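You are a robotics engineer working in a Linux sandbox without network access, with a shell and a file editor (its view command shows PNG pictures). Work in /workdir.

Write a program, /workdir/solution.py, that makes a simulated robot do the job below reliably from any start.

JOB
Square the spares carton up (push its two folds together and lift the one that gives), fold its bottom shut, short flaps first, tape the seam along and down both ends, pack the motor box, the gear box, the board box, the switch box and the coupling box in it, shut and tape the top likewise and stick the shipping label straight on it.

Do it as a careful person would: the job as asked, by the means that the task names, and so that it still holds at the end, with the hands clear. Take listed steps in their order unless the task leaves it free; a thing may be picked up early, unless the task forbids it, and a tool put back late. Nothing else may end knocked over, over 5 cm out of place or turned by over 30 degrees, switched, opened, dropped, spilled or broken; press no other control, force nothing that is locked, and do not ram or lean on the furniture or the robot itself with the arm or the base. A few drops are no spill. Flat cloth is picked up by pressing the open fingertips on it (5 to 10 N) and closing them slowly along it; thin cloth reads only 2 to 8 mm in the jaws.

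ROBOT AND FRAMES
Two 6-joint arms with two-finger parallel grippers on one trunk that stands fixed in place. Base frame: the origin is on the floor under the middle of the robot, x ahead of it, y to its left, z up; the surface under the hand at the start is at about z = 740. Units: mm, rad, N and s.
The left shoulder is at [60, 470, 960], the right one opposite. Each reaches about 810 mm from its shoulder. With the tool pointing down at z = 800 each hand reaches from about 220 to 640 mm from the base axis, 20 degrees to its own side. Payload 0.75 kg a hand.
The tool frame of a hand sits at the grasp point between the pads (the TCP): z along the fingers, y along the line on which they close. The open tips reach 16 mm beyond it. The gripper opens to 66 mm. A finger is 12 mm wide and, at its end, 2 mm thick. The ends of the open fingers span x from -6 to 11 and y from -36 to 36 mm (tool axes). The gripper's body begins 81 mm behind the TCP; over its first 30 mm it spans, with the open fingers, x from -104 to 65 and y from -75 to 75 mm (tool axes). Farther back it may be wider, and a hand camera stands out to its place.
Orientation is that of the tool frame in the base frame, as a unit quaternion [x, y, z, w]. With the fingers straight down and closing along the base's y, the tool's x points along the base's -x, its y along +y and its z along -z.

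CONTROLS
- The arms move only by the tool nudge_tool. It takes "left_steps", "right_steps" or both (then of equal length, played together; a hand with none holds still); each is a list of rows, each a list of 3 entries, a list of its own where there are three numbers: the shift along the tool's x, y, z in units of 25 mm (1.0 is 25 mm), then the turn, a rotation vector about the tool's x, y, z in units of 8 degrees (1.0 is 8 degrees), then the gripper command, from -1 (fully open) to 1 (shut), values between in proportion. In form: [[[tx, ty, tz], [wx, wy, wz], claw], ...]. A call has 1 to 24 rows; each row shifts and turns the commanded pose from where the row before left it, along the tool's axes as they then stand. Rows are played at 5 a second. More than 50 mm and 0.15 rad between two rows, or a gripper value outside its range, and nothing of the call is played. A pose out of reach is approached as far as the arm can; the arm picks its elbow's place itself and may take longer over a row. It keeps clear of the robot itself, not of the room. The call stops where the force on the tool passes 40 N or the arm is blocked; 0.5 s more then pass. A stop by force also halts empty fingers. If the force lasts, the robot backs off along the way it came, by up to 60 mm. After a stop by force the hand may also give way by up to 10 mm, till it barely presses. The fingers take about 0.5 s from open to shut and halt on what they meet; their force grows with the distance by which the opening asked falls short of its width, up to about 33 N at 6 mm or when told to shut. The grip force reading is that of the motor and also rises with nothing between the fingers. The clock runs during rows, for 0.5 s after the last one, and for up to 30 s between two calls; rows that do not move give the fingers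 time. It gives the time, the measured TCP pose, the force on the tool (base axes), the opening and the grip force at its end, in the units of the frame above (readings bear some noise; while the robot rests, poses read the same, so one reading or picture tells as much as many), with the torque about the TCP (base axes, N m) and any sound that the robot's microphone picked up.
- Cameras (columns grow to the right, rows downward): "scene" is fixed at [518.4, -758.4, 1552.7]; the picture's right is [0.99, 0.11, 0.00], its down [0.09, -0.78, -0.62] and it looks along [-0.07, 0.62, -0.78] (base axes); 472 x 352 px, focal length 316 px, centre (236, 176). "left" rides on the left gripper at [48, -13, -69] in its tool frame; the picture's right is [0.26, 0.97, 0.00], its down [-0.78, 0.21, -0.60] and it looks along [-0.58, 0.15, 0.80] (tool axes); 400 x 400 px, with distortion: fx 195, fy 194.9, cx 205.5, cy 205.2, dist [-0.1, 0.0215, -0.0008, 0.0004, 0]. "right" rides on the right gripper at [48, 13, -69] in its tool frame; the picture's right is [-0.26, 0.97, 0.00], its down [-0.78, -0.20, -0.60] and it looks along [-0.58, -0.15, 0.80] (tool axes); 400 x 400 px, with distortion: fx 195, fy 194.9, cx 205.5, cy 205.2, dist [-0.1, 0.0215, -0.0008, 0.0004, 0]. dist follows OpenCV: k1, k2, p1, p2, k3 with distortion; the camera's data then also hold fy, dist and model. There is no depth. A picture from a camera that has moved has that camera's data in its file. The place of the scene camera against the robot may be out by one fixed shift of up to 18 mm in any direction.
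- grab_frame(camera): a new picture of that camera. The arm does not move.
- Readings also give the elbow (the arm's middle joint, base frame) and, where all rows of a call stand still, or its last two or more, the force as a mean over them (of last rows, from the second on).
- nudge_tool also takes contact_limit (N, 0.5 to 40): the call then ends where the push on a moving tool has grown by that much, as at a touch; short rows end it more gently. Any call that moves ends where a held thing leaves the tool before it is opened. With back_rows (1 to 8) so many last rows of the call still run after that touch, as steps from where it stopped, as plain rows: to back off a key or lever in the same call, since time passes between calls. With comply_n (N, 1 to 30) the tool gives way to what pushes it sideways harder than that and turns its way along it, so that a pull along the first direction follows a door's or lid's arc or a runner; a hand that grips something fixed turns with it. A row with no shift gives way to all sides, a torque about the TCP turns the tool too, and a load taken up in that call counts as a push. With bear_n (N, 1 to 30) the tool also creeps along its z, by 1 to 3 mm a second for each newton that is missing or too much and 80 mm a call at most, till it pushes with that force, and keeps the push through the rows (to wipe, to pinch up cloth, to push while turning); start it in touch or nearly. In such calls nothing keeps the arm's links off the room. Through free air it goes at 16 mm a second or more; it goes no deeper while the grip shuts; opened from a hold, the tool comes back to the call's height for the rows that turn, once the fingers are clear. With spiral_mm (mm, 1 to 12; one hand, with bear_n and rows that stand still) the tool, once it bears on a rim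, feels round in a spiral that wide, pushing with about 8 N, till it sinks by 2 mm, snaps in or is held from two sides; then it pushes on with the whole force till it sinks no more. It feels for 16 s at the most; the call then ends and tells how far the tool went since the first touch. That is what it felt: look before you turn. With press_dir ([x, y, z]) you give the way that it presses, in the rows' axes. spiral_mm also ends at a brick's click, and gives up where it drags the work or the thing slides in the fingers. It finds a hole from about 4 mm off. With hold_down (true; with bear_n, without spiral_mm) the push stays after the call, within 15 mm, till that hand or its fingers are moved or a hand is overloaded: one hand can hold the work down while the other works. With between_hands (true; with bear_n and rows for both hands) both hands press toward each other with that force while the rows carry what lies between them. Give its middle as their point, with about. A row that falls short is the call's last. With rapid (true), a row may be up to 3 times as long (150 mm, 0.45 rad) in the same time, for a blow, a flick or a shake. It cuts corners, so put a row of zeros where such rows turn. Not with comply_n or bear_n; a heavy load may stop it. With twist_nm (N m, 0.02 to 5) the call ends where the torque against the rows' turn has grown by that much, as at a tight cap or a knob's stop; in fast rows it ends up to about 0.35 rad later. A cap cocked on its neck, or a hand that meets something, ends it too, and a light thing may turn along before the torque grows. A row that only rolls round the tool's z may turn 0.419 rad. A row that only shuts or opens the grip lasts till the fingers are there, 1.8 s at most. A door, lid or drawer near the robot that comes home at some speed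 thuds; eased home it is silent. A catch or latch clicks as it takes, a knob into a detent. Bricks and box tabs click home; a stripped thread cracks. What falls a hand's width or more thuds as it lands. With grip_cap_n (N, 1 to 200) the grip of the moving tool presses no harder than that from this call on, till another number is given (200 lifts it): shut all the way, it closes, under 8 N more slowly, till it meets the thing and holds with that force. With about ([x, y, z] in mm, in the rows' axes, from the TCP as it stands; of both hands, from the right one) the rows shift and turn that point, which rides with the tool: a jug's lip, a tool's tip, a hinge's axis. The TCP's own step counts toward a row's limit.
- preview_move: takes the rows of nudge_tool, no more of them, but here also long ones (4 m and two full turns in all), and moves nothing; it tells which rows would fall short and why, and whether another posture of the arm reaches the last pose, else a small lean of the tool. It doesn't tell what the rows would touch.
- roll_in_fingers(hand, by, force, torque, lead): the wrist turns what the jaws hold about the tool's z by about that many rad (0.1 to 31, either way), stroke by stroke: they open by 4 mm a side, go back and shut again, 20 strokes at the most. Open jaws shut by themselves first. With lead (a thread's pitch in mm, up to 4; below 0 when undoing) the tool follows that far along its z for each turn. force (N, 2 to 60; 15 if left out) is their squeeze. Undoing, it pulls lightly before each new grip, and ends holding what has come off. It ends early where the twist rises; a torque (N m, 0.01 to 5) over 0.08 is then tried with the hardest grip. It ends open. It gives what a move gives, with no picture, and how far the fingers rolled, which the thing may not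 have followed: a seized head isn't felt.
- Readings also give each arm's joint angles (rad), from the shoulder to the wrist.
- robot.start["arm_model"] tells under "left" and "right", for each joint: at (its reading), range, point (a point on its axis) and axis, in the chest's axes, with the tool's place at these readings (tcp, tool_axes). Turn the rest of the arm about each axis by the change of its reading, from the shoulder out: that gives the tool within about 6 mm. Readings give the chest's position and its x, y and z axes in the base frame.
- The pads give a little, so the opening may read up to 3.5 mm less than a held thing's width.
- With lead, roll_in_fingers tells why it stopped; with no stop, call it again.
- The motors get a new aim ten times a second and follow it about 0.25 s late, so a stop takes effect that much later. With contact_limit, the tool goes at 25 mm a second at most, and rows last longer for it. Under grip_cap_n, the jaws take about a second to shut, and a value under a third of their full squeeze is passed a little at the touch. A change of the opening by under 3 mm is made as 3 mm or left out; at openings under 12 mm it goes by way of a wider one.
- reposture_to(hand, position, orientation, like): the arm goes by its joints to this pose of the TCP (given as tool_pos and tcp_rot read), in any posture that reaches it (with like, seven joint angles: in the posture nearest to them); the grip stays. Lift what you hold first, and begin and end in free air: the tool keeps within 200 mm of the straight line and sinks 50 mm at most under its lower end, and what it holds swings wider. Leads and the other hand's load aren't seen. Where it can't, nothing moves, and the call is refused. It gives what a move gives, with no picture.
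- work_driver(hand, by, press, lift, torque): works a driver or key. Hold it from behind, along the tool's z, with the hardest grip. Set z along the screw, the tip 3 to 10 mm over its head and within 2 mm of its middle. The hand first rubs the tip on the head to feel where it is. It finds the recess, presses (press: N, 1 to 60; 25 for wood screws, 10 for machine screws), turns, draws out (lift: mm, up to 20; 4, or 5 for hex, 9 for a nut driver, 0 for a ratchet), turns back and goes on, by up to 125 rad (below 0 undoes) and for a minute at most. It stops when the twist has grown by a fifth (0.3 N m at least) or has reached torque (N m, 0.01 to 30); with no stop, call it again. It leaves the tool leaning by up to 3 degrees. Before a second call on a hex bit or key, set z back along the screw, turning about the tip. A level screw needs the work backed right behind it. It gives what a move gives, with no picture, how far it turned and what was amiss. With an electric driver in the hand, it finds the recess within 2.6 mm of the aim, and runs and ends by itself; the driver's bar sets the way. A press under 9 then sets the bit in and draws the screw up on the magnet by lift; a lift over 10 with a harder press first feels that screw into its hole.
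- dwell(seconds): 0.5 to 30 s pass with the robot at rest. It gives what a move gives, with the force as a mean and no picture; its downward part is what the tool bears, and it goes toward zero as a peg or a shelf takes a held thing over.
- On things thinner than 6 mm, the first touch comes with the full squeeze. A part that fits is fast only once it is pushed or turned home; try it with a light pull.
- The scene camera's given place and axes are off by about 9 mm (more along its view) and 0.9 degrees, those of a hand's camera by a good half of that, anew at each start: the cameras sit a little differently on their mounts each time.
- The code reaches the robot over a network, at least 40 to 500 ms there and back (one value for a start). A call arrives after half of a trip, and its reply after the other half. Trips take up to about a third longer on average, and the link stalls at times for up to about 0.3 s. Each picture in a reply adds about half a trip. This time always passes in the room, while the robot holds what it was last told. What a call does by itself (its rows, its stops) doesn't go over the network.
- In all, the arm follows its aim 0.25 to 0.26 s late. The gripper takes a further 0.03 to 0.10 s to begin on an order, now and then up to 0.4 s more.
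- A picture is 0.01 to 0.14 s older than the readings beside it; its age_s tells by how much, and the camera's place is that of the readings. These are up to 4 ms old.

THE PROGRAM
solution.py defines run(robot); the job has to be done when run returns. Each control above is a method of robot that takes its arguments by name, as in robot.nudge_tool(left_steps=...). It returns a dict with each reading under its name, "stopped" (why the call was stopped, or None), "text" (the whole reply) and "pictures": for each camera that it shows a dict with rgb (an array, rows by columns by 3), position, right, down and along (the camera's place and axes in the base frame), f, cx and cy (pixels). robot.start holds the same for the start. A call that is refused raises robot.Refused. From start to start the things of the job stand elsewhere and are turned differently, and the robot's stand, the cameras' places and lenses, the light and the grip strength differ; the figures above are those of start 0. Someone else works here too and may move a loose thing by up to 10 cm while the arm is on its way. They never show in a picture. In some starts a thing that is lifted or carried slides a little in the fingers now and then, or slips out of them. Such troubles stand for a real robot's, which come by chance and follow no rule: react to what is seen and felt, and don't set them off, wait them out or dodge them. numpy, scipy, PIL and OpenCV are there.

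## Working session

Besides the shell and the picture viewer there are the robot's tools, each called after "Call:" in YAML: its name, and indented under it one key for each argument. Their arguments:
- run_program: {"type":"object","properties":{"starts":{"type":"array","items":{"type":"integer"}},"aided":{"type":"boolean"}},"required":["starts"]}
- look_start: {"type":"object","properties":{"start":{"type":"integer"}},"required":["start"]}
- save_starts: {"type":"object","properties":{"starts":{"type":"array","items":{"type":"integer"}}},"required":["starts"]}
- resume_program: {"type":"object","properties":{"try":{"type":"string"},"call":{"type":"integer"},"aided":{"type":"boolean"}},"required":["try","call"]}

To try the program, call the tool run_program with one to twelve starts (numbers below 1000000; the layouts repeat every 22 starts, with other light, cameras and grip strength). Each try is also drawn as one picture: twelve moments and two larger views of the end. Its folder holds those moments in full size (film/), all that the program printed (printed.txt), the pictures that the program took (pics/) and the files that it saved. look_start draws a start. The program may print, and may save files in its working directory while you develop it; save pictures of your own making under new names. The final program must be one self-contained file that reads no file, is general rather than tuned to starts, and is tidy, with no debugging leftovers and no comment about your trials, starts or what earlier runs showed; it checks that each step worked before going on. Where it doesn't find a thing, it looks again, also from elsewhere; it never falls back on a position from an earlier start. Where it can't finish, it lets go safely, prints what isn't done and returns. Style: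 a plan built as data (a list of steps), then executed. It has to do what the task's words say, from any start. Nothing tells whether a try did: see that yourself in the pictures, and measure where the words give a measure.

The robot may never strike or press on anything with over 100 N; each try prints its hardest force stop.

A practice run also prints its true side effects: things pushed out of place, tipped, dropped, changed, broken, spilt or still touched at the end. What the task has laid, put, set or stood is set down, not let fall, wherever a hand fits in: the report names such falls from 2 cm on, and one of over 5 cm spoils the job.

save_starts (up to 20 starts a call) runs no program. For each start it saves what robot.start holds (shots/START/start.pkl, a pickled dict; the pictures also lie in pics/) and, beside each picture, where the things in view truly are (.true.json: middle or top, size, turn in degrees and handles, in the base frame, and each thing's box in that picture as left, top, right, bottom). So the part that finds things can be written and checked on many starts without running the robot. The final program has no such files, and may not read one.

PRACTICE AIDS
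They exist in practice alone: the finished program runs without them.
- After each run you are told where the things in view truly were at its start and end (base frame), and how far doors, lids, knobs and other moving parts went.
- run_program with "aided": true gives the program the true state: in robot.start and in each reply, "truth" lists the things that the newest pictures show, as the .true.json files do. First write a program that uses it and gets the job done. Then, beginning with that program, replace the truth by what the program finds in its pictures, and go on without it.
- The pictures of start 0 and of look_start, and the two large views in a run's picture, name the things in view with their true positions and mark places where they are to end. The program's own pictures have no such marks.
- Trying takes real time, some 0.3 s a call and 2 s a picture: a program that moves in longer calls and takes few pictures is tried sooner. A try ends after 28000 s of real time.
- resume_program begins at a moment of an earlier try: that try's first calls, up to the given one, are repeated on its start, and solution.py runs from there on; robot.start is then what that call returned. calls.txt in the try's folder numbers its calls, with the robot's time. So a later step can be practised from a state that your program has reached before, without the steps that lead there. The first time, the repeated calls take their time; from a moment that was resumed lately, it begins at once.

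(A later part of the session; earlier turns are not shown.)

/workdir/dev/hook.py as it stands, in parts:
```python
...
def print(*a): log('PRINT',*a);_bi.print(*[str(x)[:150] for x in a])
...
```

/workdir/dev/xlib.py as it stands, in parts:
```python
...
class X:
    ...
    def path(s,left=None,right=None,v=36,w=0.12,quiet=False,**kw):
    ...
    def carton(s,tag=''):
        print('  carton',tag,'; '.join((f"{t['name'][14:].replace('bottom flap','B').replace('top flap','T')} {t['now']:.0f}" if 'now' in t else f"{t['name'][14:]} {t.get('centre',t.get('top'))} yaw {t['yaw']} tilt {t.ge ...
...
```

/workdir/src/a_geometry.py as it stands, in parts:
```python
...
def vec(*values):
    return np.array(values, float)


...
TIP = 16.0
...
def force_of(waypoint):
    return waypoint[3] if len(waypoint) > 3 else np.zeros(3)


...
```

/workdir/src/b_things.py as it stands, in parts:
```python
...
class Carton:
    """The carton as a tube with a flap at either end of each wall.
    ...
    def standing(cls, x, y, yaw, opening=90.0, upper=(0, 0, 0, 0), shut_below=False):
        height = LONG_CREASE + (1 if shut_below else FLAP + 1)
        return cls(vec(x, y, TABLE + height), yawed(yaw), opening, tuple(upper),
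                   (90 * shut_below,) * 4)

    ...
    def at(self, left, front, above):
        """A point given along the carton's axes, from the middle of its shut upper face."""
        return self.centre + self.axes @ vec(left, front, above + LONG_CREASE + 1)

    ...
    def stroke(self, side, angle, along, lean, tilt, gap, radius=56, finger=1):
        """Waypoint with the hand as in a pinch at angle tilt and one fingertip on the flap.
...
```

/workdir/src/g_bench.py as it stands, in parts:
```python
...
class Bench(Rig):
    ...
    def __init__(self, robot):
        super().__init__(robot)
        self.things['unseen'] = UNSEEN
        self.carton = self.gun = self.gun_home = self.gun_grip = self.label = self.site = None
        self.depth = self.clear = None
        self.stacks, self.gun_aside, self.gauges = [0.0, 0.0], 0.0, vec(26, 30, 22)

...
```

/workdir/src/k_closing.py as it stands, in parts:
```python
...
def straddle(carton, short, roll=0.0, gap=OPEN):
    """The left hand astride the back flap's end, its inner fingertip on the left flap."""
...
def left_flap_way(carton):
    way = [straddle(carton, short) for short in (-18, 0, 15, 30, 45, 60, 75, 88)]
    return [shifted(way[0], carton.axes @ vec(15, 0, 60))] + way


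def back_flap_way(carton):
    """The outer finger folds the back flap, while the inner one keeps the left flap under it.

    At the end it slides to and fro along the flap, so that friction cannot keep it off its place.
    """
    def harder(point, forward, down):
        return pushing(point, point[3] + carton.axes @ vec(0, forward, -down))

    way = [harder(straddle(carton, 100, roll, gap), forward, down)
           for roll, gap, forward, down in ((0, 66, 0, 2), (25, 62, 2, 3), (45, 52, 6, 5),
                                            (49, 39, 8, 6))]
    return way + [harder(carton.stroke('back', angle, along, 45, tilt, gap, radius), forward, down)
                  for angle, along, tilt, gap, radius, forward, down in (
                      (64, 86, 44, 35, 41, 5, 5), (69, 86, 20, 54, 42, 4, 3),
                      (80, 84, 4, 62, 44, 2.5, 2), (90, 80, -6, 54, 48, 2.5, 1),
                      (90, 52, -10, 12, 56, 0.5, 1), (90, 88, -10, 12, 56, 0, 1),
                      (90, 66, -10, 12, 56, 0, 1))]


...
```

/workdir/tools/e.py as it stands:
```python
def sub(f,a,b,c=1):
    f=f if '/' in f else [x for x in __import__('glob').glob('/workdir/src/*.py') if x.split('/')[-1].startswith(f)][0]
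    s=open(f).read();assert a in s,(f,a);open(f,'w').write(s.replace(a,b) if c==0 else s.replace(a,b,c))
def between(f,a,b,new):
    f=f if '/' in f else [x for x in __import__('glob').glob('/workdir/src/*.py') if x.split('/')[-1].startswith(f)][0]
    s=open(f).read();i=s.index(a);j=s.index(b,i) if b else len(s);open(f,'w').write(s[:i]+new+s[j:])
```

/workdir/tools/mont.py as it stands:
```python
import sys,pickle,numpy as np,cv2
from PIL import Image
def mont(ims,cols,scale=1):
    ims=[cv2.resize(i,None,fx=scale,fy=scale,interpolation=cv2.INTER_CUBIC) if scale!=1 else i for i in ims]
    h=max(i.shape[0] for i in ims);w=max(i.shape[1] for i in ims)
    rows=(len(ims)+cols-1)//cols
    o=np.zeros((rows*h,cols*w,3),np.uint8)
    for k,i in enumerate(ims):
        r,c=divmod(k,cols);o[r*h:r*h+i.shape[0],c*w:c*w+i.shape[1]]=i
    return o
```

```bash
cd /workdir; ls runs | grep -E "^10[2-4]" | head -50; cat dev/p; for s in 12 13 15 17; do echo "--- $s"; awk '/== fold the bottom shut/{c++} c>=2 && c<=4' runs/104_start$s/log.txt | cut -c1-230 | head -24; done
```

```text
102_start0
102_start1
102_start10
102_start11
102_start2
102_start3
102_start4
102_start5
102_start6
102_start7
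102_start8
102_start9
103_start0
103_start1
103_start10
103_start11
103_start2
103_start3
103_start4
103_start5
103_start6
103_start7
103_start8
103_start9
104_start10
104_start12
104_start13
104_start14
104_start15
104_start16
104_start17
104_start18
104_start19
104_start20
104_start21
104_start4
#!/bin/bash
d=$(ls -d /workdir/runs/${1}* | tail -1); echo $d; grep -v '^STATE' $d/log.txt | cut -c1-${2:-260}
--- 12
== fold the bottom shut () call 344 t599
#345 t601 let_go:2089 | l lag(1,-1,2) r0 g43.8 F(0,0,0) est(0,-1,1) rd15
    snap 346:  [340, -267, 876] y-52.0 t89; backB -7; backW 94; frontB -7; leftB 12; leftW 86; rightB 72; rightW 86
  #347 see [ 414.8 -213.8  125.1   90. ] -> [ 417.6 -215.5  127.8   86.2] front [ 345.6 -264.3  877.5] | truth  [340, -267, 876] y-52.0 t89; backB -7; backW 94; frontB -7; leftB 12; leftW 86; rightB 72; rightW 86
#348 t604 fold_left_flap:2096 | l lag(-3,-3,0) r0 g65.9 F(0,0,0) est(1,-1,1) rd4
    snap 349:  [340, -266, 876] y-52.0 t89; backB -7; backW 94; frontB -8; leftB 12; leftW 86; rightB 72; rightW 86
#350 t609 fold_left_flap:2097 | l lag(8,4,10) r1 g65.9 F(0,0,-4) est(2,-5,-7) rd13
    snap 351:  [340, -267, 876] y-52.0 t90; backB -8; backW 94; frontB -9; leftB 73; leftW 86; rightB 72; rightW 86
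   cpu 0 site [ 421.5 -207.   124.8]
MARK 351
    snap 352:  [340, -267, 876] y-52.0 t90; backB -8; backW 94; frontB -9; leftB 73; leftW 86; rightB 72; rightW 86
== fold the bottom shut () call 352 t609
#353 t611 let_go:2089 | r lag(-1,1,-1) r0 g65.9 F(0,0,0) est(0,-1,0) rd5
#355 t617 fold_back_flap:2107 | r lag(2,0,7) r2 g39.0 F(0,0,-6) est(-2,1,-11) rd20
#356 t622 fold_back_flap:2108 | l lag(12,7,-1) r1 g47.7 F(-5,-4,-10) est(-7,-4,-9) rd16
#357 STOP ['fold_back_flap:2108'] stopped in row 17 (left hand): the force on the tool passed its limit at 40 N (t [ 8.1 -8.4  8.8]
PRINT trouble in "fold the bottom shut": stopped in row 17 (left hand): the force on the tool passed its limit at 40 N (the readings are from after the stop); the commanded pose is now the measured one
#358 t629 back_off:2678 | l lag(-4,-1,15) r2 g30.4 F(0,0,0) est(0,2,-6) rd17
#361 t636 back_off:2678 | r lag(-1,-13,10) r2 g37.1 F(0,0,0) est(-2,7,-7) rd11
   cpu 0 site [ 421.5 -207.   124.8]
MARK 362
    snap 363:  [346, -277, 876] y-51.0 t90; backB 11; backW 92; frontB -7; frontT 2; leftB 67; leftW 88; rightB 105; rightW 88
PRINT not done: fold the bottom shut; take the tape gun; tape the bottom; put the tape gun back; choose a site for packing; turn the carton over; spread the long flaps; pack the motor box; pack the gear box; pack the board box; pa
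--- 13
== fold the bottom shut () call 393 t720
#394 t723 let_go:2089 | l lag(0,-1,-2) r0 g44.5 F(0,0,0) est(0,0,1) rd13
    snap 395:  [361, -248, 876] y-50.0 t90; backB -8; backW 94; frontB -8; leftW 86; rightB 74; rightW 86
  #396 see [ 436.7 -202.2  129.6   90. ] -> [ 434.1 -196.   129.9   86.1] front [ 363.8 -247.2  877.5] | truth  [361, -248, 876] y-50.0 t90; backB -8; backW 94; frontB -8; leftW 86; rightB 74; rightW 86
#397 t726 fold_left_flap:2096 | l lag(-3,0,-1) r0 g65.9 F(0,0,0) est(1,0,-1) rd4
    snap 398:  [361, -248, 876] y-50.0 t90; backB -8; backW 94; frontB -8; leftW 86; rightB 74; rightW 86
#399 t732 fold_left_flap:2097 | l lag(9,4,11) r1 g65.7 F(0,0,-4) est(2,-6,-7) rd14
    snap 400:  [361, -248, 876] y-50.0 t90; backB -8; backW 94; frontB -9; leftB 75; leftW 86; rightB 74; rightW 86
   cpu 0 site [ 432.6 -196.6  126.4]
MARK 400
    snap 401:  [361, -248, 876] y-50.0 t90; backB -8; backW 94; frontB -9; leftB 75; leftW 86; rightB 74; rightW 86
== fold the bottom shut () call 401 t732
#402 t735 let_go:2089 | r lag(2,-3,-2) r0 g65.9 F(0,0,0) est(-1,1,0) rd6
#404 t742 fold_back_flap:2107 | r lag(4,-5,6) r2 g38.4 F(0,0,-6) est(-1,2,-10) rd20
#405 t747 fold_back_flap:2108 | l lag(12,5,1) r1 g48.3 F(-5,-4,-10) est(-7,-4,-9) rd14
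#406 STOP ['fold_back_flap:2108'] stopped in row 15 (left hand): the force on the tool passed its limit at 40 N (t [ 5.1 -7.7  3.7]
PRINT trouble in "fold the bottom shut": stopped in row 15 (left hand): the force on the tool passed its limit at 40 N (the readings are from after the stop); the commanded pose is now the measured one
#407 t754 back_off:2678 | l lag(-4,-2,6) r0 g29.8 F(0,0,0) est(3,-3,-1) rd17
#410 t762 back_off:2678 | r lag(2,-12,12) r2 g37.0 F(0,0,0) est(-1,5,-7) rd14
   cpu 0 site [ 432.6 -196.6  126.4]
MARK 411
    snap 412:  [362, -259, 876] y-46.0 t90
PRINT not done: fold the bottom shut; take the tape gun; tape the bottom; put the tape gun back; choose a site for packing; turn the carton over; spread the long flaps; pack the motor box; pack the gear box; pack the board box; pa
--- 15
== fold the bottom shut () call 333 t592
#334 t594 let_go:2089 | l lag(0,0,-1) r0 g44.2 F(0,0,0) est(-1,1,0) rd15
    snap 335:  [378, -248, 876] y-53.0 t90; backB -6; backW 94; frontB -8; leftW 86; rightB 72; rightW 86
  #336 see [ 440.7 -197.6  127.    90. ] -> [ 439.  -198.3  126.7   85.5] front [ 365.5 -244.8  877.5] | truth  [378, -248, 876] y-53.0 t90; backB -6; backW 94; frontB -8; leftW 86; rightB 72; rightW 86
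#337 t597 fold_left_flap:2096 | l lag(-4,-2,-1) r0 g66.0 F(0,0,0) est(0,2,0) rd4
    snap 338:  [378, -248, 876] y-53.0 t90; backB -6; backW 94; frontB -8; leftW 86; rightB 72; rightW 86
#339 t602 fold_left_flap:2097 | l lag(10,4,13) r2 g65.8 F(0,0,-4) est(0,-3,-7) rd17
    snap 340:  [378, -248, 876] y-53.0 t90; backB -8; backW 94; frontB -8; leftB 72; leftW 86; rightB 72; rightW 86
   cpu 0 site [ 440.7 -195.1  127.1]
MARK 340
    snap 341:  [378, -248, 876] y-53.0 t90; backB -8; backW 94; frontB -8; leftB 72; leftW 86; rightB 72; rightW 86
== fold the bottom shut () call 341 t602
#342 t605 let_go:2089 | r lag(-1,0,-1) r1 g65.8 F(0,0,0) est(-1,0,-4) rd4
#344 t611 fold_back_flap:2107 | r lag(2,2,5) r2 g37.4 F(0,0,-6) est(-2,0,-12) rd20
#345 t616 fold_back_flap:2108 | l lag(11,6,-4) r1 g47.5 F(-5,-4,-10) est(-7,-3,-8) rd11
#346 t622 fold_back_flap:2108 | l lag(0,2,-3) r1 g12.3 F(0,0,-6) est(2,-3,-6) rd22
#347 t624 fold_back_flap:2108 | l lag(-2,1,-1) r1 g0.0 F(0,0,-13) est(2,-3,-13) rd15
#348 t626 fold_back_flap:2114 | r lag(-1,1,-2) r1 g59.8 F(0,0,0) est(-1,0,-1) rd6
  #349 see [ 442.8 -203.9  126.7   90. ] -> [ 436.9 -197.5  125.4   90.1] front [ 366.  -248.   877.5] | truth  [379, -249, 877] y-52.0 t90; backB 90; backW 92; frontB -7; leftB 90; leftW 88; rightB 90; rightW 88
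   cpu 0 site [ 440.7 -195.1  127.1]
MARK 349
    snap 350:  [379, -249, 877] y-52.0 t90; backB 90; backW 92; frontB -7; leftB 90; leftW 88; rightB 90; rightW 88
== fold the bottom shut () call 350 t626
#352 t630 fold_front_flap:2121 | r lag(-3,1,1) r1 g0.0 F(0,0,0) est(1,0,-6) rd3
--- 17
== fold the bottom shut () call 348 t597
#349 t599 let_go:2089 | l lag(0,-1,-2) r0 g44.5 F(0,0,0) est(-1,1,1) rd14
    snap 350:  [373, -224, 876] y-51.0 t90; backB -6; backW 94; frontB -8; frontT 2; leftW 86; rightB 75; rightW 86
  #351 see [ 444.7 -176.7  128.7   90. ] -> [ 442.2 -176.6  128.5   87.1] front [ 371.6 -227.4  877.5] | truth  [373, -224, 876] y-51.0 t90; backB -6; backW 94; frontB -8; frontT 2; leftW 86; rightB 75; rightW 86
#352 t602 fold_left_flap:2096 | l lag(-2,-2,0) r0 g65.9 F(0,0,0) est(1,0,0) rd5
    snap 353:  [373, -223, 876] y-51.0 t90; backB -6; backW 94; frontB -8; frontT 2; leftW 86; rightB 75; rightW 86
#354 t607 fold_left_flap:2097 | l lag(9,4,10) r2 g65.9 F(0,0,-4) est(2,-5,-7) rd16
    snap 355:  [373, -223, 876] y-51.0 t90; backB -6; backW 94; frontB -8; frontT 2; leftB 77; leftW 86; rightB 74; rightW 86
   cpu 0 site [ 446.7 -176.5  129.4]
MARK 355
    snap 356:  [373, -223, 876] y-51.0 t90; backB -6; backW 94; frontB -8; frontT 2; leftB 77; leftW 86; rightB 74; rightW 86
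== fold the bottom shut () call 356 t607
#357 t610 let_go:2089 | r lag(1,-1,2) r0 g65.6 F(0,0,0) est(0,0,-2) rd5
#359 t616 fold_back_flap:2107 | r lag(3,0,5) r1 g36.8 F(0,0,-6) est(-1,0,-9) rd18
#360 t621 fold_back_flap:2108 | l lag(6,3,-6) r1 g48.0 F(-5,-4,-10) est(-7,-2,-8) rd11
#361 t627 fold_back_flap:2108 | l lag(-2,1,-1) r1 g11.5 F(0,0,-6) est(3,-5,-7) rd21
#362 t628 fold_back_flap:2108 | l lag(-2,1,-1) r1 g0.0 F(0,0,-13) est(2,-4,-13) rd23
#363 t631 fold_back_flap:2114 | r lag(0,-1,0) r0 g59.5 F(0,0,0) est(-1,0,0) rd6
  #364 see [ 444.8 -180.   128.5   90. ] -> [ 439.5 -174.   130.7   90. ] front [ 373.5 -230.7  877.5] | truth  [374, -225, 876] y-49.0 t90; backB 90; frontB -6; leftB 90; rightW 88
   cpu 0 site [ 446.7 -176.5  129.4]
MARK 364
    snap 365:  [374, -225, 877] y-49.0 t90; backB 90; frontB -6; leftB 90; rightW 88
== fold the bottom shut () call 365 t631
#367 t635 fold_front_flap:2121 | r lag(0,1,1) r0 g0.0 F(0,0,0) est(1,0,-2) rd3
```

```bash
cd /workdir; cat src/a_geometry.py | sed -n 1,301p | grep -n "def \|^[A-Z_]* = " ; sed -n '/^def touching/,/^def step_count/p' src/a_geometry.py
```

```text
16:HANDS = ('left', 'right')
17:OTHER = {'left': 'right', 'right': 'left'}
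18:TABLE = 740.0
19:UP = np.array([0.0, 0.0, 1.0])
20:SIGNS = np.array(list(itertools.product((-1.0, 1.0), repeat=3)))
21:LATTICE = np.array(list(itertools.product((-1.0, 0.0, 1.0), repeat=3)))
34:def vec(*values):
38:def norm(v):
42:def unit(v):
46:def cross(a, b):
50:def sin(degrees):
54:def cos(degrees):
58:def heading(yaw, dip=0.0):
63:def bearing(v):
67:def ramp(value, zero, one):
71:def turn(axis, rad):
82:def yawed(yaw):
86:def spin(rotation_vector):
90:def spin_of(axes):
94:def axes_zx(z, x):
100:def axes_zy(z, y):
106:def compose(a, b):
110:def invert(a):
114:def shifted(pose, shift):
118:def between(a, b, stride, swing):
123:def step_count(a, b, stride, swing):
128:def blend(a, b, count):
134:def block(centre, axes, size):
139:def corners(blocks):
144:def room_to_blocks(balls, blocks):
155:def room_between(blocks, others):
157:    def spread(parts):
164:def room_to_balls(balls, others):
173:SHOULDER = {'left': vec(60, 470, 960), 'right': vec(60, -470, 960)}
174:MIRROR = {'left': vec(-1, 1, 1, -1, 1, -1), 'right': np.ones(6)}
175:CAMERA = {'left': vec(48, -13, -69), 'right': vec(48, 13, -69)}
177:REACH = 600.0
178:LOWEST = vec(-3.054, -1.815, 0.035, -3.054, -1.833, -3.054)
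179:HIGHEST = vec(3.054, 1.222, 3.107, 3.054, 2.199, 3.054)
180:TOOL_IN_WRIST = np.array([[0, 0, 1.0], [0, 1, 0], [-1, 0, 0]])
182:TIP = 16.0
183:FINGER_SHAPE = vec(-1.6, 8.3, 0, 2, -24.8, 21.4, 6.4, 29.4)
184:PLATFORM = block(vec(-120, 0, 783), np.eye(3), (600, 1400, 100))
187:def joints(reading, hand):
192:def links(hand, q):
206:def forward(hand, q):
210:def inverse(hand, pose, flipped):
228:def follow(hand, poses, flipped, offset):
240:def joint_torques(hand, q, forces):
251:def hand_balls(hand, gap):
267:FINGER_BALLS = 42
268:FOREARM_BALLS = np.array([(0.12, 36), (0.25, 38), (0.38, 30), (0.5, 26), (0.62, 26), (0.75, 30),
270:UPPER_ARM_BALLS = np.array([(0.15, 36), (0.3, 36), (0.45, 36), (0.6, 36), (0.75, 36), (0.9, 40)])
273:def arm_balls(hand, q, on_tool):
286:def touching(point, normal, axes, gap, across=0.0):
292:def pushing(waypoint, force):
296:def force_of(waypoint):
300:def drawn_back(waypoint, distance, gap):
def touching(point, normal, axes, gap, across=0.0):
    """Waypoint that sets the fingers' end (across: along the jaws' line) on a face."""
    corner = np.interp(axes[:, 0] @ normal, (-0.2, 0.2), FINGER_SHAPE[1::-1])
    return point - axes @ vec(corner, across, TIP), axes, gap


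def pushing(waypoint, force):
    return tuple(waypoint[:3]) + (force,)


def force_of(waypoint):
    return waypoint[3] if len(waypoint) > 3 else np.zeros(3)


def drawn_back(waypoint, distance, gap):
    return waypoint[0] - waypoint[1][:, 2] * distance, waypoint[1], gap
```

```bash
cd /workdir; for s in 12 13 18 20 21; do echo "--- $s"; awk '/== fold the bottom shut/{c++} c==1' runs/104_start$s/log.txt | cut -c1-200 | head -24; done | head -70; diff <(sed -n '/^def straddle/,/^def back_flap_hold/p' runs/102_start0/solution.py) <(sed -n '/^def straddle/,/^def back_flap_hold/p' src/k_closing.py)
```

```text
--- 12
== fold the bottom shut () call 321 t554
  #322 see [ 400.9 -162.7  124.3   54.4] -> [ 400.7 -162.5  124.1   54.5] front [ 314.  -161.6  877.5] | truth  [309, -164, 876] y-56.0 t90; backB -7; backW 126; frontB -7; leftB 11; rightW 54
  #328 see [ 400.7 -162.5  124.1   54.5] -> [ 399.4 -163.1  125.1   53.6] front [ 312.8 -162.3  877.5] | truth  [309, -164, 876] y-56.0 t90; backB -7; backW 126; frontB -7; leftB 11; leftW 54; rightW 
#329 t564 pinch_flap:1854 fold_right_flap:2070 | l lag(0,0,0) r0 g65.9 F(0,0,0) est(1,-2,1) rd15
#330 t565 grip:1154 pinch_flap:1855 | l lag(1,-1,0) r1 g2.6 F(0,0,0) est(1,-2,1) rd16
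#331 t566 fold_right_flap:2071 | l lag(0,-1,0) r0 g2.6 F(0,0,-6) est(1,-1,-5) rd11
#332 t568 pinch_flap:1854 fold_right_flap:2072 | r lag(0,-1,0) r1 g65.9 F(0,0,0) est(2,1,0) rd9
#333 t570 grip:1154 pinch_flap:1855 | r lag(1,0,1) r0 g2.6 F(0,0,0) est(0,0,1) rd8
#334 t575 fold_right_flap:2073 | r lag(1,-2,0) r2 g8.3 F(0,0,0) est(-2,0,-1) rd12
#335 t578 fold_right_flap:2073 | r lag(-1,-1,1) r0 g2.6 F(0,0,-7) est(1,1,-8) rd10
#336 t582 fold_right_flap:2074 | r lag(-1,4,-2) r1 g2.6 F(0,0,-7) est(-1,-1,-6) rd14
#337 t588 fold_right_flap:2076 | r lag(-4,-3,-8) r2 g33.6 F(0,-1,-4) est(3,1,-1) rd4
#338 t589 fold_right_flap:2076 | r lag(-4,-1,-8) r2 g33.6 F(0,0,-3) est(2,1,0) rd6
#339 t591 fold_right_flap:2080 | r lag(-1,2,0) r0 g33.6 F(0,0,0) est(1,0,0) rd6
#341 t596 pinch_flap:1854 fold_right_flap:2083 | r lag(1,-1,0) r0 g65.6 F(0,0,0) est(0,1,-1) rd4
#342 t598 grip:1154 pinch_flap:1855 | r lag(1,-1,0) r0 g2.6 F(0,0,0) est(0,1,-1) rd7
#343 t599 fold_right_flap:2084 | r lag(1,-1,0) r0 g2.6 F(0,0,-8) est(0,0,-9) rd18
   cpu 1 site [ 421.5 -207.   124.8]
MARK 343
    snap 344:  [339, -268, 876] y-52.0 t90; backB -11; backT 2; backW 92; frontB -8; frontT 2; leftB 11; leftW 88; rightB 107; rightW 88
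--- 13
== fold the bottom shut () call 369 t662
  #370 see [ 416.4 -143.9  128.5   48.1] -> [ 418.1 -145.6  128.8   49.4] front [ 331.6 -144.1  877.5] | truth  [329, -142, 876] y-51.0 t90; backB -6; backW 131; frontB -6; leftW 49; rightW 49
  #377 see [ 418.1 -145.6  128.8   49.4] -> [ 417.3 -144.4  129.6   48. ] front [ 330.8 -142.1  877.5] | truth  [329, -142, 876] y-51.0 t90; backB -6; backW 131; frontB -6; leftW 49; rightW 49
#378 t682 pinch_flap:1854 fold_right_flap:2070 | l lag(0,0,-1) r1 g65.5 F(0,0,0) est(1,-2,1) rd16
#379 t684 grip:1154 pinch_flap:1855 | l lag(0,-1,0) r0 g2.7 F(0,0,0) est(0,-1,1) rd12
#380 t685 fold_right_flap:2071 | l lag(0,-1,0) r1 g2.7 F(0,0,-6) est(1,-1,-5) rd11
#381 t687 pinch_flap:1854 fold_right_flap:2072 | r lag(0,-3,-2) r0 g65.5 F(0,0,0) est(-1,0,0) rd12
#382 t689 grip:1154 pinch_flap:1855 | r lag(1,-1,-2) r0 g2.5 F(0,0,0) est(-2,-1,0) rd7
#383 t694 fold_right_flap:2073 | r lag(-1,2,-2) r0 g2.5 F(0,0,0) est(-1,-1,1) rd16
#384 t698 fold_right_flap:2073 | r lag(-2,-1,-2) r0 g2.5 F(0,0,-7) est(1,1,-8) rd9
#385 t702 fold_right_flap:2074 | r lag(-1,1,-4) r1 g2.5 F(0,0,-7) est(-3,-2,-6) rd11
#386 t708 fold_right_flap:2076 | r lag(-2,-4,-10) r2 g35.0 F(0,-1,-4) est(-2,-1,0) rd4
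#387 t709 fold_right_flap:2076 | r lag(-2,-5,-11) r2 g35.1 F(0,0,-3) est(-2,0,0) rd5
#388 t711 fold_right_flap:2080 | r lag(0,-3,-3) r0 g35.1 F(0,0,0) est(-1,0,0) rd6
#390 t717 pinch_flap:1854 fold_right_flap:2083 | r lag(2,-4,1) r0 g65.9 F(0,0,0) est(0,2,-2) rd4
#391 t719 grip:1154 pinch_flap:1855 | r lag(2,-3,-1) r0 g2.3 F(0,0,0) est(-1,1,-1) rd6
#392 t720 fold_right_flap:2084 | r lag(3,-3,-1) r0 g2.3 F(0,0,-8) est(-1,1,-9) rd19
   cpu 1 site [ 432.6 -196.6  126.4]
MARK 392
    snap 393:  [360, -248, 876] y-50.0 t90; backB -8; backW 94; frontB -8; leftW 86; rightB 74; rightW 86
--- 18
== fold the bottom shut () call 304 t468
  #305 see [ 426.5 -126.3  128.3   43.2] -> [ 426.6 -126.3  128.3   43.1] front [ 341.  -114.8  877.5] | truth backB -6; backW 136; frontB -5; leftW 44; rightW 44
  #309 see [ 426.6 -126.3  128.3   43.1] -> [ 426.6 -126.2  128.3   42.9] front [ 341.  -114.4  877.5] | truth backB -6; backW 136; frontB -5; leftW 44; rightW 44
#310 t477 pinch_flap:1854 fold_right_flap:2070 | l lag(2,0,0) r0 g66.0 F(0,0,0) est(1,-2,1) rd16
#311 t478 grip:1154 pinch_flap:1855 | l lag(1,-1,0) r0 g2.5 F(0,0,0) est(1,-1,1) rd6
#312 t479 fold_right_flap:2071 | l lag(2,-1,0) r0 g2.5 F(0,0,-6) est(1,-1,-5) rd8
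#313 t481 pinch_flap:1854 fold_right_flap:2072 | r lag(-4,0,0) r1 g65.5 F(0,0,0) est(5,2,0) rd9
#314 t482 grip:1154 pinch_flap:1855 | r lag(-2,1,1) r0 g2.4 F(0,0,0) est(2,1,-1) rd3
#315 t488 fold_right_flap:2073 | r lag(-2,-2,1) r0 g2.5 F(0,0,0) est(0,0,-2) rd15
#316 t491 fold_right_flap:2073 | r lag(-2,-1,1) r0 g2.4 F(0,0,-7) est(3,2,-9) rd12
#317 t495 fold_right_flap:2074 | r lag(-3,3,-1) r1 g2.5 F(0,0,-7) est(2,0,-5) rd12
#318 t500 fold_right_flap:2076 | r lag(-6,-4,-7) r2 g35.1 F(0,-1,-4) est(4,2,-4) rd5
#319 t501 fold_right_flap:2076 | r lag(-6,-4,-7) r2 g35.2 F(0,0,-3) est(4,3,-3) rd5
#320 t503 fold_right_flap:2080 | r lag(-3,0,1) r1 g35.2 F(0,0,0) est(3,1,0) rd5
#322 t508 pinch_flap:1854 fold_right_flap:2083 | r lag(-2,1,3) r1 g66.0 F(0,0,0) est(2,1,-3) rd5
#323 t510 grip:1154 pinch_flap:1855 | r lag(-1,2,2) r0 g2.4 F(0,0,0) est(1,0,-2) rd3
#324 t511 fold_right_flap:2084 | r lag(-1,2,2) r1 g2.4 F(0,0,-8) est(1,0,-10) rd14
   cpu 1 site [ 439.2 -193.4  127.1]
MARK 324
    snap 325:  [370, -232, 876] y-51.0 t90; backB -8; backW 95; frontB -9; leftW 85; rightB 71; rightW 85
--- 20
== fold the bottom shut () call 333 t516
  #334 see [ 432.4 -140.9  127.4   53.9] -> [ 432.4 -140.9  127.4   53.9] front [ 345.8 -144.1  877.5] | truth  [339, -140, 876] y-52.0 t90; backB -7; backW 126; frontB -6; leftW 54; rightW 54
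  #338 see [ 432.4 -140.9  127.4   53.9] -> [ 432.3 -140.9  127.5   53.8] front [ 345.8 -144.   877.5] | truth  [339, -140, 876] y-52.0 t90; backB -7; backW 126; frontB -6; leftW 54; rightW 54
#339 t528 pinch_flap:1854 fold_right_flap:2070 | l lag(-1,3,1) r0 g66.0 F(0,0,0) est(3,-4,-2) rd17
#340 t530 grip:1154 pinch_flap:1855 | l lag(-1,1,4) r0 g2.5 F(0,0,0) est(2,-2,-2) rd2
#341 t530 fold_right_flap:2071 | l lag(0,0,3) r0 g2.5 F(0,0,-6) est(2,-3,-7) rd11
6c6,7
<     return carton.press('left', short, -34, radius, axes, gap, inner * gap / 2)
---
>     along = np.interp(short, (45, 88), (-48, -34))
>     return carton.press('left', short, along, radius, axes, gap, inner * gap / 2)
```

```bash
cd /workdir; cat dev/lib.py | head -60; cat > /tmp/b1.py <<'E'
import sys;sys.path.insert(0,'/workdir/dev')
from lib import *
np.set_printoptions(precision=1,suppress=True,linewidth=200)
c=Carton.standing(0,0,0)
o=c.at(0,0,0)
def tips(w):
    p,a,g=w[:3];s=np.sign(a[1,1]);out=[]
    for k in (1,-1):
        out.append(p+a@vec(3,k*s*g/2,TIP)-o)
    return out
for w in left_flap_way(c)+back_flap_way(c):
    i,u=tips(w);print('inner',i,'outer',u,'gap',w[2],'F',force_of(w),'z',w[1][:,2]*100)
E
python /tmp/b1.py
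```

```text
"loads src/*.py into one namespace for offline tests"
import glob,sys,json,os,pickle,time
sys.path[:0]=['/workdir/tools']
for _f in sorted(glob.glob('/workdir/src/*.py')): exec(compile(open(_f).read(),_f,'exec'),globals())
from PIL import Image
from mont import mont
np.set_printoptions(precision=1,suppress=True,linewidth=200)
def loadpic(path):
    path=path.replace('.png','').replace('.json','');d=json.load(open(path+'.json'));d['rgb']=np.array(Image.open(path+'.png').convert('RGB'));return d
def oldview(path,cam):
    p=loadpic(path);return View({**p['read'],'pictures':{cam:p}},cam)
def save(ims,cols,name='a'): Image.fromarray(mont([np.clip(i if i.ndim==3 else np.dstack([i]*3),0,255).astype(np.uint8) for i in ims],cols)).save(f'/workdir/v/{name}.png')
def show(view,pieces=(),s=1,col=(255,0,255),im=None):
    if im is None:
        im=view.rgb*(1-.35*(view.hidden>0))[...,None];im=cv2.resize(np.clip(im,0,255).astype(np.uint8),None,fx=s,fy=s,interpolation=cv2.INTER_CUBIC)
    for p in pieces: cv2.polylines(im,[cv2.convexHull(np.rint(((view.project(p)+.5)*s-.5)*16).astype(np.int32))],True,col,1,cv2.LINE_AA,4)
    return im
def chart(b,extra=(),s=2):
    "top view of a bench: robot at the bottom"
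    im=np.dstack([b.clear*60,(b.depth>0)*70+b.clear*60,b.clear*90]).astype(np.uint8);im=cv2.resize(im,None,fx=s,fy=s,interpolation=cv2.INTER_NEAREST)
    px=lambda c:((c[:,:2]-GRID[0,0])/CELL*s)[:,::-1].astype(np.int32)
    for B,col in((b.loose(),(255,255,0)),(list(extra),(255,0,255))):
        for c in (corners(B) if B else []): cv2.polylines(im,[cv2.convexHull(px(c))],True,col,1)
    for h in HANDS: cv2.circle(im,tuple(map(int,px(SHOULDER[h][None])[0])),int(585/CELL*s),(255,255,255),1)
    return im[::-1,::-1][:,40*s:]
def rundir(r): return sorted(glob.glob(f'/workdir/runs/{r}*'))[-1] if not os.path.isdir(f'/workdir/runs/{r}') else f'/workdir/runs/{r}'
def restore(b,state):
    st=dict(state);b.truth=st.pop('truth',None)
    b.calibration.__dict__.update(st.pop('calibration'))
    for h,a in st.pop('arms').items(): b.arms[h].__dict__.update(a)
    c=st.pop('carton');b.carton=c and Carton(**c);b.__dict__.update(st);return b
def loadstate(r,call=10**9):
    "bench as it was at the last step's end up to that call"
    d=rundir(r);f=[x for x in sorted(glob.glob(d+'/state*.pkl')) if int(x[-8:-4])<=call][-1]
    class R: start=pickle.load(open('/workdir/shots/0/start.pkl','rb'))
    return restore(Bench(R),pickle.load(open(f,'rb')))
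def runviews(r,b,lo=0,hi=10**9):
    out=[];rd={}
    for n,x in readings(r).items():
        rd={**rd,**x}
        for cam,p in rd['pictures'].items():
            if lo<=n<=hi:
                v=b.calibration.place(View({**rd,'pictures':{cam:{**p,'rgb':cv2.imdecode(p['rgb'],1)}}},cam));v.n=n;out.append(v)
    return out
def readings(r):
    f=rundir(r)+'/readings.pkl';return pickle.load(open(f,'rb')) if os.path.exists(f) else {}
inner [164.4 -48.  120.3] outer [ 164.4 -114.   120.3] gap 66.0 F [-0.  0. -0.] z [-76.6  -0.  -64.3]
inner [149.4 -48.   60.3] outer [ 149.4 -114.    60.3] gap 66.0 F [-0.  0. -0.] z [-76.6  -0.  -64.3]
inner [127.  -48.   64.5] outer [ 127.  -114.    64.5] gap 66.0 F [-1.5  0.  -0.6] z [-76.6  -0.  -64.3]
inner [108.  -48.   62.5] outer [ 108.  -114.    62.5] gap 66.0 F [-1.5  0.  -1.1] z [-76.6  -0.  -64.3]
inner [ 92.  -48.   52.3] outer [  92.  -114.    52.3] gap 66.0 F [-1.4  0.  -1.6] z [-76.6  -0.  -64.3]
inner [ 76.5 -48.   43.6] outer [  76.5 -114.    43.6] gap 66.0 F [-1.2  0.  -2.2] z [-76.6  -0.  -64.3]
inner [ 68.1 -43.1  30.5] outer [  68.1 -109.1   30.5] gap 66.0 F [-0.9  0.  -2.8] z [-76.6  -0.  -64.3]
inner [ 66.  -38.2  15.2] outer [  66.  -104.2   15.2] gap 66.0 F [-0.5  0.  -3.4] z [-76.6  -0.  -64.3]
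inner [ 72.2 -34.    2.7] outer [  72.2 -100.     2.7] gap 66.0 F [-0.1  0.  -4.3] z [-76.6  -0.  -64.3]
inner [ 80.2 -34.   -5.7] outer [  80.2 -100.    -5.7] gap 66 F [ 0.6 -0.  -7.5] z [-76.6  -0.  -64.3]
inner [ 80.  -32.3  -6.2] outer [ 80.  -88.5  20. ] gap 62 F [ 0.6  2.  -8.5] z [-73.7 -28.6 -61.2]
inner [ 79.9 -31.3  -7.1] outer [ 79.9 -68.1  29.7] gap 52 F [  0.6   6.  -10.5] z [-71.3 -49.6 -49.6]
inner [ 79.9 -31.2  -7.3] outer [ 79.9 -56.8  22.2] gap 39 F [  0.6   8.  -11.5] z [-70.8 -53.3 -46.3]
inner [ 82.3 -23.2  -2.8] outer [ 82.3 -48.4  21.5] gap 35 F [  0.    6.7 -10.9] z [-70.7 -49.1 -50.9]
inner [82.3  3.5  1. ] outer [ 82.3 -47.2  19.4] gap 54 F [ 0.   5.4 -9. ] z [-70.7 -24.2 -66.4]
inner [80.3 18.1  8. ] outer [ 80.3 -43.8  12.3] gap 62 F [ 0.   3.1 -8.1] z [-70.7  -4.9 -70.5]
inner [76.3 14.3 10.4] outer [ 76.3 -39.4   4.7] gap 54 F [ 0.   2.5 -6.9] z [-70.7   7.4 -70.3]
inner [ 48.3 -19.8   6.8] outer [ 48.3 -31.7   4.7] gap 12 F [ 0.   0.5 -6.1] z [-70.7  12.3 -69.6]
inner [ 84.3 -19.8   6.8] outer [ 84.3 -31.7   4.7] gap 12 F [ 0.   0.  -6.1] z [-70.7  12.3 -69.6]
inner [ 62.3 -19.8   6.8] outer [ 62.3 -31.7   4.7] gap 12 F [ 0.   0.  -6.1] z [-70.7  12.3 -69.6]
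```

```bash
cd /workdir; cat tools/e.py; python - <<'E'
import sys;sys.path.insert(0,'/workdir/tools')
from e import *
sub('k_',"along = np.interp(short, (45, 88), (-48, -34))","along = np.interp(short, (12, 36, 90), (-48, -31, -33))")
sub('k_',"for short in (-18, 0, 15, 30, 45, 60, 75, 88)]","for short in (-18, 0, 12, 24, 36, 50, 64)]")
between('k_',"    way = [harder(straddle(carton, 100, roll, gap), forward, down)","def back_flap_hold",'''    way = [straddle(carton, 76), straddle(carton, 88)]
    way += [harder(straddle(carton, 100, roll, gap), forward, down)
            for roll, gap, forward, down in ((0, 66, 1, 2), (25, 62, 3, 3), (45, 52, 6, 5),
                                             (49, 39, 8, 6), (49, 29, 8, 5))]
    return way + [harder(carton.stroke('back', angle, along, 45, tilt, gap, radius), forward, down)
                  for angle, along, tilt, gap, radius, forward, down in (
                      (69, 86, 36, 30, 42, 6, 3), (71, 86, 20, 50, 42, 5, 2),
                      (80, 84, 4, 62, 44, 3.5, 1.5), (90, 80, -6, 54, 48, 2.5, 1),
                      (90, 52, -10, 12, 56, 0.5, 1), (90, 88, -10, 12, 56, 0, 1),
                      (90, 66, -10, 12, 56, 0, 1))]


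''')
sub('g_',"vec(26, 30, 22)","vec(22, 18, 26)")
E
sed -n '/^def back_flap_way/,/^def back_flap_hold/p' src/k_closing.py; python /tmp/b1.py | tail -15; cat src/e_survey.py; cat /tmp/f1.py
```

```text
def sub(f,a,b,c=1):
    f=f if '/' in f else [x for x in __import__('glob').glob('/workdir/src/*.py') if x.split('/')[-1].startswith(f)][0]
    s=open(f).read();assert a in s,(f,a);open(f,'w').write(s.replace(a,b) if c==0 else s.replace(a,b,c))
def between(f,a,b,new):
    f=f if '/' in f else [x for x in __import__('glob').glob('/workdir/src/*.py') if x.split('/')[-1].startswith(f)][0]
    s=open(f).read();i=s.index(a);j=s.index(b,i) if b else len(s);open(f,'w').write(s[:i]+new+s[j:])
def back_flap_way(carton):
    """The outer finger folds the back flap, while the inner one keeps the left flap under it.

    At the end it slides to and fro along the flap, so that friction cannot keep it off its place.
    """
    def harder(point, forward, down):
        return pushing(point, point[3] + carton.axes @ vec(0, forward, -down))

    way = [straddle(carton, 76), straddle(carton, 88)]
    way += [harder(straddle(carton, 100, roll, gap), forward, down)
            for roll, gap, forward, down in ((0, 66, 1, 2), (25, 62, 3, 3), (45, 52, 6, 5),
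                                             (49, 39, 8, 6), (49, 29, 8, 5))]
    return way + [harder(carton.stroke('back', angle, along, 45, tilt, gap, radius), forward, down)
                  for angle, along, tilt, gap, radius, forward, down in (
                      (69, 86, 36, 30, 42, 6, 3), (71, 86, 20, 50, 42, 5, 2),
                      (80, 84, 4, 62, 44, 3.5, 1.5), (90, 80, -6, 54, 48, 2.5, 1),
                      (90, 52, -10, 12, 56, 0.5, 1), (90, 88, -10, 12, 56, 0, 1),
                      (90, 66, -10, 12, 56, 0, 1))]


def back_flap_hold(carton):
inner [ 67.1 -32.   26.4] outer [ 67.1 -98.   26.4] gap 66.0 F [-0.8  0.  -2.9] z [-76.6  -0.  -64.3]
inner [ 66.3 -32.5  14.1] outer [ 66.3 -98.5  14.1] gap 66.0 F [-0.5  0.  -3.4] z [-76.6  -0.  -64.3]
inner [ 72.2 -32.9   2.7] outer [ 72.2 -98.9   2.7] gap 66.0 F [-0.1  0.  -4.3] z [-76.6  -0.  -64.3]
inner [ 80.2 -33.   -5.7] outer [ 80.2 -99.   -5.7] gap 66 F [ 0.6  1.  -7.5] z [-76.6  -0.  -64.3]
inner [ 80.  -31.3  -6.2] outer [ 80.  -87.5  20. ] gap 62 F [ 0.6  3.  -8.5] z [-73.7 -28.6 -61.2]
inner [ 79.9 -30.3  -7.1] outer [ 79.9 -67.1  29.7] gap 52 F [  0.6   6.  -10.5] z [-71.3 -49.6 -49.6]
inner [ 79.9 -30.2  -7.3] outer [ 79.9 -55.8  22.2] gap 39 F [  0.6   8.  -11.5] z [-70.8 -53.3 -46.3]
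inner [ 79.9 -30.2  -7.3] outer [ 79.9 -49.2  14.6] gap 29 F [  0.6   8.  -10.5] z [-70.8 -53.3 -46.3]
inner [ 82.3 -22.    1.3] outer [ 82.3 -46.3  19. ] gap 30 F [ 0.   7.4 -9. ] z [-70.7 -41.6 -57.2]
inner [82.3  0.3  1. ] outer [ 82.3 -46.7  18.1] gap 50 F [ 0.   6.2 -8.1] z [-70.7 -24.2 -66.4]
inner [80.3 18.1  8. ] outer [ 80.3 -43.8  12.3] gap 62 F [ 0.   4.1 -7.6] z [-70.7  -4.9 -70.5]
inner [76.3 14.3 10.4] outer [ 76.3 -39.4   4.7] gap 54 F [ 0.   2.5 -6.9] z [-70.7   7.4 -70.3]
inner [ 48.3 -19.8   6.8] outer [ 48.3 -31.7   4.7] gap 12 F [ 0.   0.5 -6.1] z [-70.7  12.3 -69.6]
inner [ 84.3 -19.8   6.8] outer [ 84.3 -31.7   4.7] gap 12 F [ 0.   0.  -6.1] z [-70.7  12.3 -69.6]
inner [ 62.3 -19.8   6.8] outer [ 62.3 -31.7   4.7] gap 12 F [ 0.   0.  -6.1] z [-70.7  12.3 -69.6]


# ------------------------------------------------------------------ survey

CELL = 5.0
GRID = np.stack(np.meshgrid(np.arange(150, 900, CELL), np.arange(-1200, 700, CELL),
                            indexing='ij'), axis=-1)


def top_view(views, colour, height):
    """Map of how much a colour is seen at each GRID cell, at a height over the table."""
    total, weight = np.zeros(GRID.shape[:2]), np.full(GRID.shape[:2], 0.02)
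    for view in views:
        rays = vec(*GRID[0, 0], TABLE + height) - view.pose[0]
        lens = np.array([[view.focal, 0, view.middle[0]], [0, view.focal, view.middle[1]],
                         [0, 0, 1]])
        warp = lens @ view.pose[1].T @ np.column_stack([(0, CELL, 0), (CELL, 0, 0), rays])
        shown, seen = (cv2.warpPerspective(image.astype(np.float32), warp, GRID.shape[1::-1],
                                           flags=cv2.INTER_LINEAR | cv2.WARP_INVERSE_MAP)
                       for image in (view.hidden == 0, view.colour(colour)))
        x, y = GRID[:, :1, 0] - view.pose[0][0], GRID[:1, :, 1] - view.pose[0][1]
        distance = np.sqrt(x * x + y * y + rays[2] ** 2)
        ahead = view.pose[1][0, 2] * x + view.pose[1][1, 2] * y + view.pose[1][2, 2] * rays[2] > 0
        trust = np.maximum(-rays[2] / distance - 0.25, 0) * 500 / distance * (shown > 0.99) * ahead
        total += trust * seen
        weight += trust
    return total / weight


def smooth(chart, width):
    return cv2.GaussianBlur(chart, (0, 0), width / CELL / 3)


def peak(chart):
    index = np.unravel_index(chart.argmax(), chart.shape)
    return GRID[index], chart[index]


def cells_near(blocks, distance):
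    """Mask of the cells within a distance of the blocks' footprints."""
    mask = np.ones(GRID.shape[:2], np.uint8)
    for points in corners(blocks):
        cells = np.rint((points[:, :2] - GRID[0, 0]) / CELL).astype(np.int32)
        cv2.fillConvexPoly(mask, cv2.convexHull(cells[:, ::-1].copy()), 0)
    return cv2.distanceTransform(mask, cv2.DIST_L2, 5) * CELL <= distance


def cell_value(chart, points):
    index = (np.asarray(points)[..., :2] - GRID[0, 0]) / CELL
    return map_coordinates(chart, np.moveaxis(np.atleast_2d(index), -1, 0), float, 1)


def largest_patch(mask):
    _, labels, stats, _ = cv2.connectedComponentsWithStats(mask.astype(np.uint8))
    return labels == 1 + stats[1:, cv2.CC_STAT_AREA].argmax() if mask.any() else mask


def table_depth(bare):
    """How far each cell lies inside the table's edge (below 0: outside it)."""
    patch = cv2.morphologyEx((bare > 0.55).astype(np.uint8), cv2.MORPH_OPEN, np.ones((8, 8)))
    if patch.sum() * CELL ** 2 < 1e5:
        raise Failed('the table is not in view')
    top = np.zeros(patch.shape, np.uint8)
    cv2.fillConvexPoly(top, cv2.convexHull(cv2.findNonZero(patch)), 1)
    return (cv2.distanceTransform(top, cv2.DIST_L2, 5)
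            - cv2.distanceTransform(1 - top, cv2.DIST_L2, 5)) * CELL


def best_views(views, point, count):
    """The views that show a point unhidden, from nearest and from most steeply above."""
    def merit(view):
        ray = view.pose[0] - point
        around = view.project(point + 35 * np.array([heading(a) for a in range(0, 360, 45)]))
        shown = (view.sample(view.hidden, around, 1) == 0).mean()
        return shown ** 3 * view.focal * ray[2] / (ray @ ray)
    return [view for view in sorted(views, key=merit, reverse=True)[:count] if merit(view) > 0.03]


def find_flat_carton(views):
    patch = largest_patch((top_view(views, 'card', 10) > 0.5) & (GRID[..., 0] < 720))
    if patch.sum() * CELL ** 2 < 2e4:
        raise Failed('no flat carton in view')
    guess = np.r_[GRID[patch].mean(0) + (0, WIDTH / 2), 90]
    match = locate(flat_carton, guess, (45, 45, 18), [Sight.of(view, 'card') for view in views])
    if not match.good(0.4, 40):
        raise Failed('the flat carton does not show clearly')
    return match.values


def find_gun(views, allowed):
    """The lying tape gun's x, y and yaw, or None."""
    red = top_view(views, 'red', 50) * allowed
    ring = smooth(top_view(views, 'tape', 50), 130)
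    hub, strength = peak(smooth(red, 60) * ring)
    views = best_views(views, vec(*hub, TABLE + 50), 2)
    if strength < 0.03 or not views:
        return None
    yaw = max(range(0, 360, 5), key=lambda a: cell_value(
        red, [hub - heading(a + 10)[:2] * r for r in range(80, 190, 10)]).sum())
    guess = np.r_[hub - (yawed(yaw) @ ROLL)[:2], yaw]
    match = locate(lambda v: gun_red_parts(gun_lying(*v)), guess, (10, 10, 6),
                   [Sight.of(view, 'red') for view in views])
    return match.values if match.good(0.5, 30) else None


def find_label(views, allowed):
    """The label's x, y and yaw on its feeder, or None."""
    dark = top_view(views, 'dark', 65) * allowed
    centre, strength = peak(smooth(top_view(views, 'white', FEEDER_SIZE[2]) * allowed, 70)
                            * smooth(dark, 150))
    views = best_views(views, vec(*centre, TABLE + FEEDER_SIZE[2]), 2)
    if strength < 0.03 or not views:
        return None
    match = locate(lambda v: [corners(label_block(*v))], np.r_[centre, 0], (10, 10, 20),
                   [Sight.of(view, 'white') for view in views])
    return match.values if match.good(0.5, 25) else None


def find_leaflet(views, bare, depth):
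    """A block round the leaflet that stands at the back of the table, in a list."""
    white = (smooth(top_view(views, 'white', 0), 90) > 0.3) & (bare < 0.15)
    white &= (GRID[..., 0] > 550) & (depth > 100).any(0)
    patch = largest_patch(cv2.morphologyEx(white.astype(np.uint8), cv2.MORPH_OPEN, np.ones((9, 9))))
    if patch.sum() * CELL ** 2 < 1.5e4:
        return []
    centre, size, angle = cv2.minAreaRect(GRID[patch].astype(np.float32))
    return [box_block(size + (270,), *centre, angle)]


def box_sight(view, colour):
    other = np.max([view.colour(name) for name in ('table', 'card', 'blue', 'yellow', 'green', 'red')
                    if name != colour], axis=0)
    inside = np.maximum(view.colour(colour), view.colour('pale') * (1 - other))
    inside = cv2.morphologyEx(inside, cv2.MORPH_CLOSE, np.ones((5, 5)))
    return Sight(view, inside, 1 - inside)


def find_box(name, views, allowed, any_way_up=False):
    """A box's block, or None."""
    colour, size = BOXES[name]
    chart = top_view(views, colour, size[2] * 0.8)
    chart = smooth(chart * allowed, 40) - 0.7 * smooth(chart, 150)
    chart *= ramp(smooth(top_view(views, 'table', size[2] / 2), 25), 0.7, 0.1)
    chart *= ramp(smooth(top_view(views, 'table', 0), 200), 0, 0.35)
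    sizes = [size] + any_way_up * [(size[0], size[2], size[1]), (size[1], size[2], size[0])]
    for _ in range(5):
        centre, strength = peak(chart)
        near = best_views(views, vec(*centre, TABLE + size[2]), 2)
        if strength < 0.12 or not near:
            return None
        sights, found = [box_sight(view, colour) for view in near], []
        for s in sizes:
            match = locate(lambda v: [corners(box_block(s, *v))], np.r_[centre, 0], (9, 9, 60),
                           sights)
            if match.good(0.55, 18) or match.good(0.4, 55):
                found.append((match.agreeing / match.total + 0.12 * (s == size),
                              box_block(s, *match.values)))
        if found:
            return max(found, key=lambda f: f[0])[1]
        chart[np.linalg.norm(GRID - centre, axis=2) < 45] = 0
    return None
import sys;sys.path.insert(0,'/workdir/dev')
from lib import *
import lib
r='104_start10';b=loadstate(r);print(open(rundir(r)+'/log.txt').read()[:900])
V=runviews(r,b,24,48);print([(v.n) for v in V])
views=V[:5]
allowed=(b.depth>10)&~cells_near(b.loose(list(BOXES)),0)
print(list(b.things),[x[0] for x in b.things['leaflet']],[size_of(x) for x in b.things['leaflet']])
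dark = top_view(views, 'dark', 65) * allowed
w=top_view(views, 'white', FEEDER_SIZE[2])
print(peak(smooth(w*allowed,70)*smooth(dark,150)),peak(smooth(w,70)*smooth(top_view(views,'dark',65),150)))
save([chart(b)]+[show(v) for v in views],3)
```

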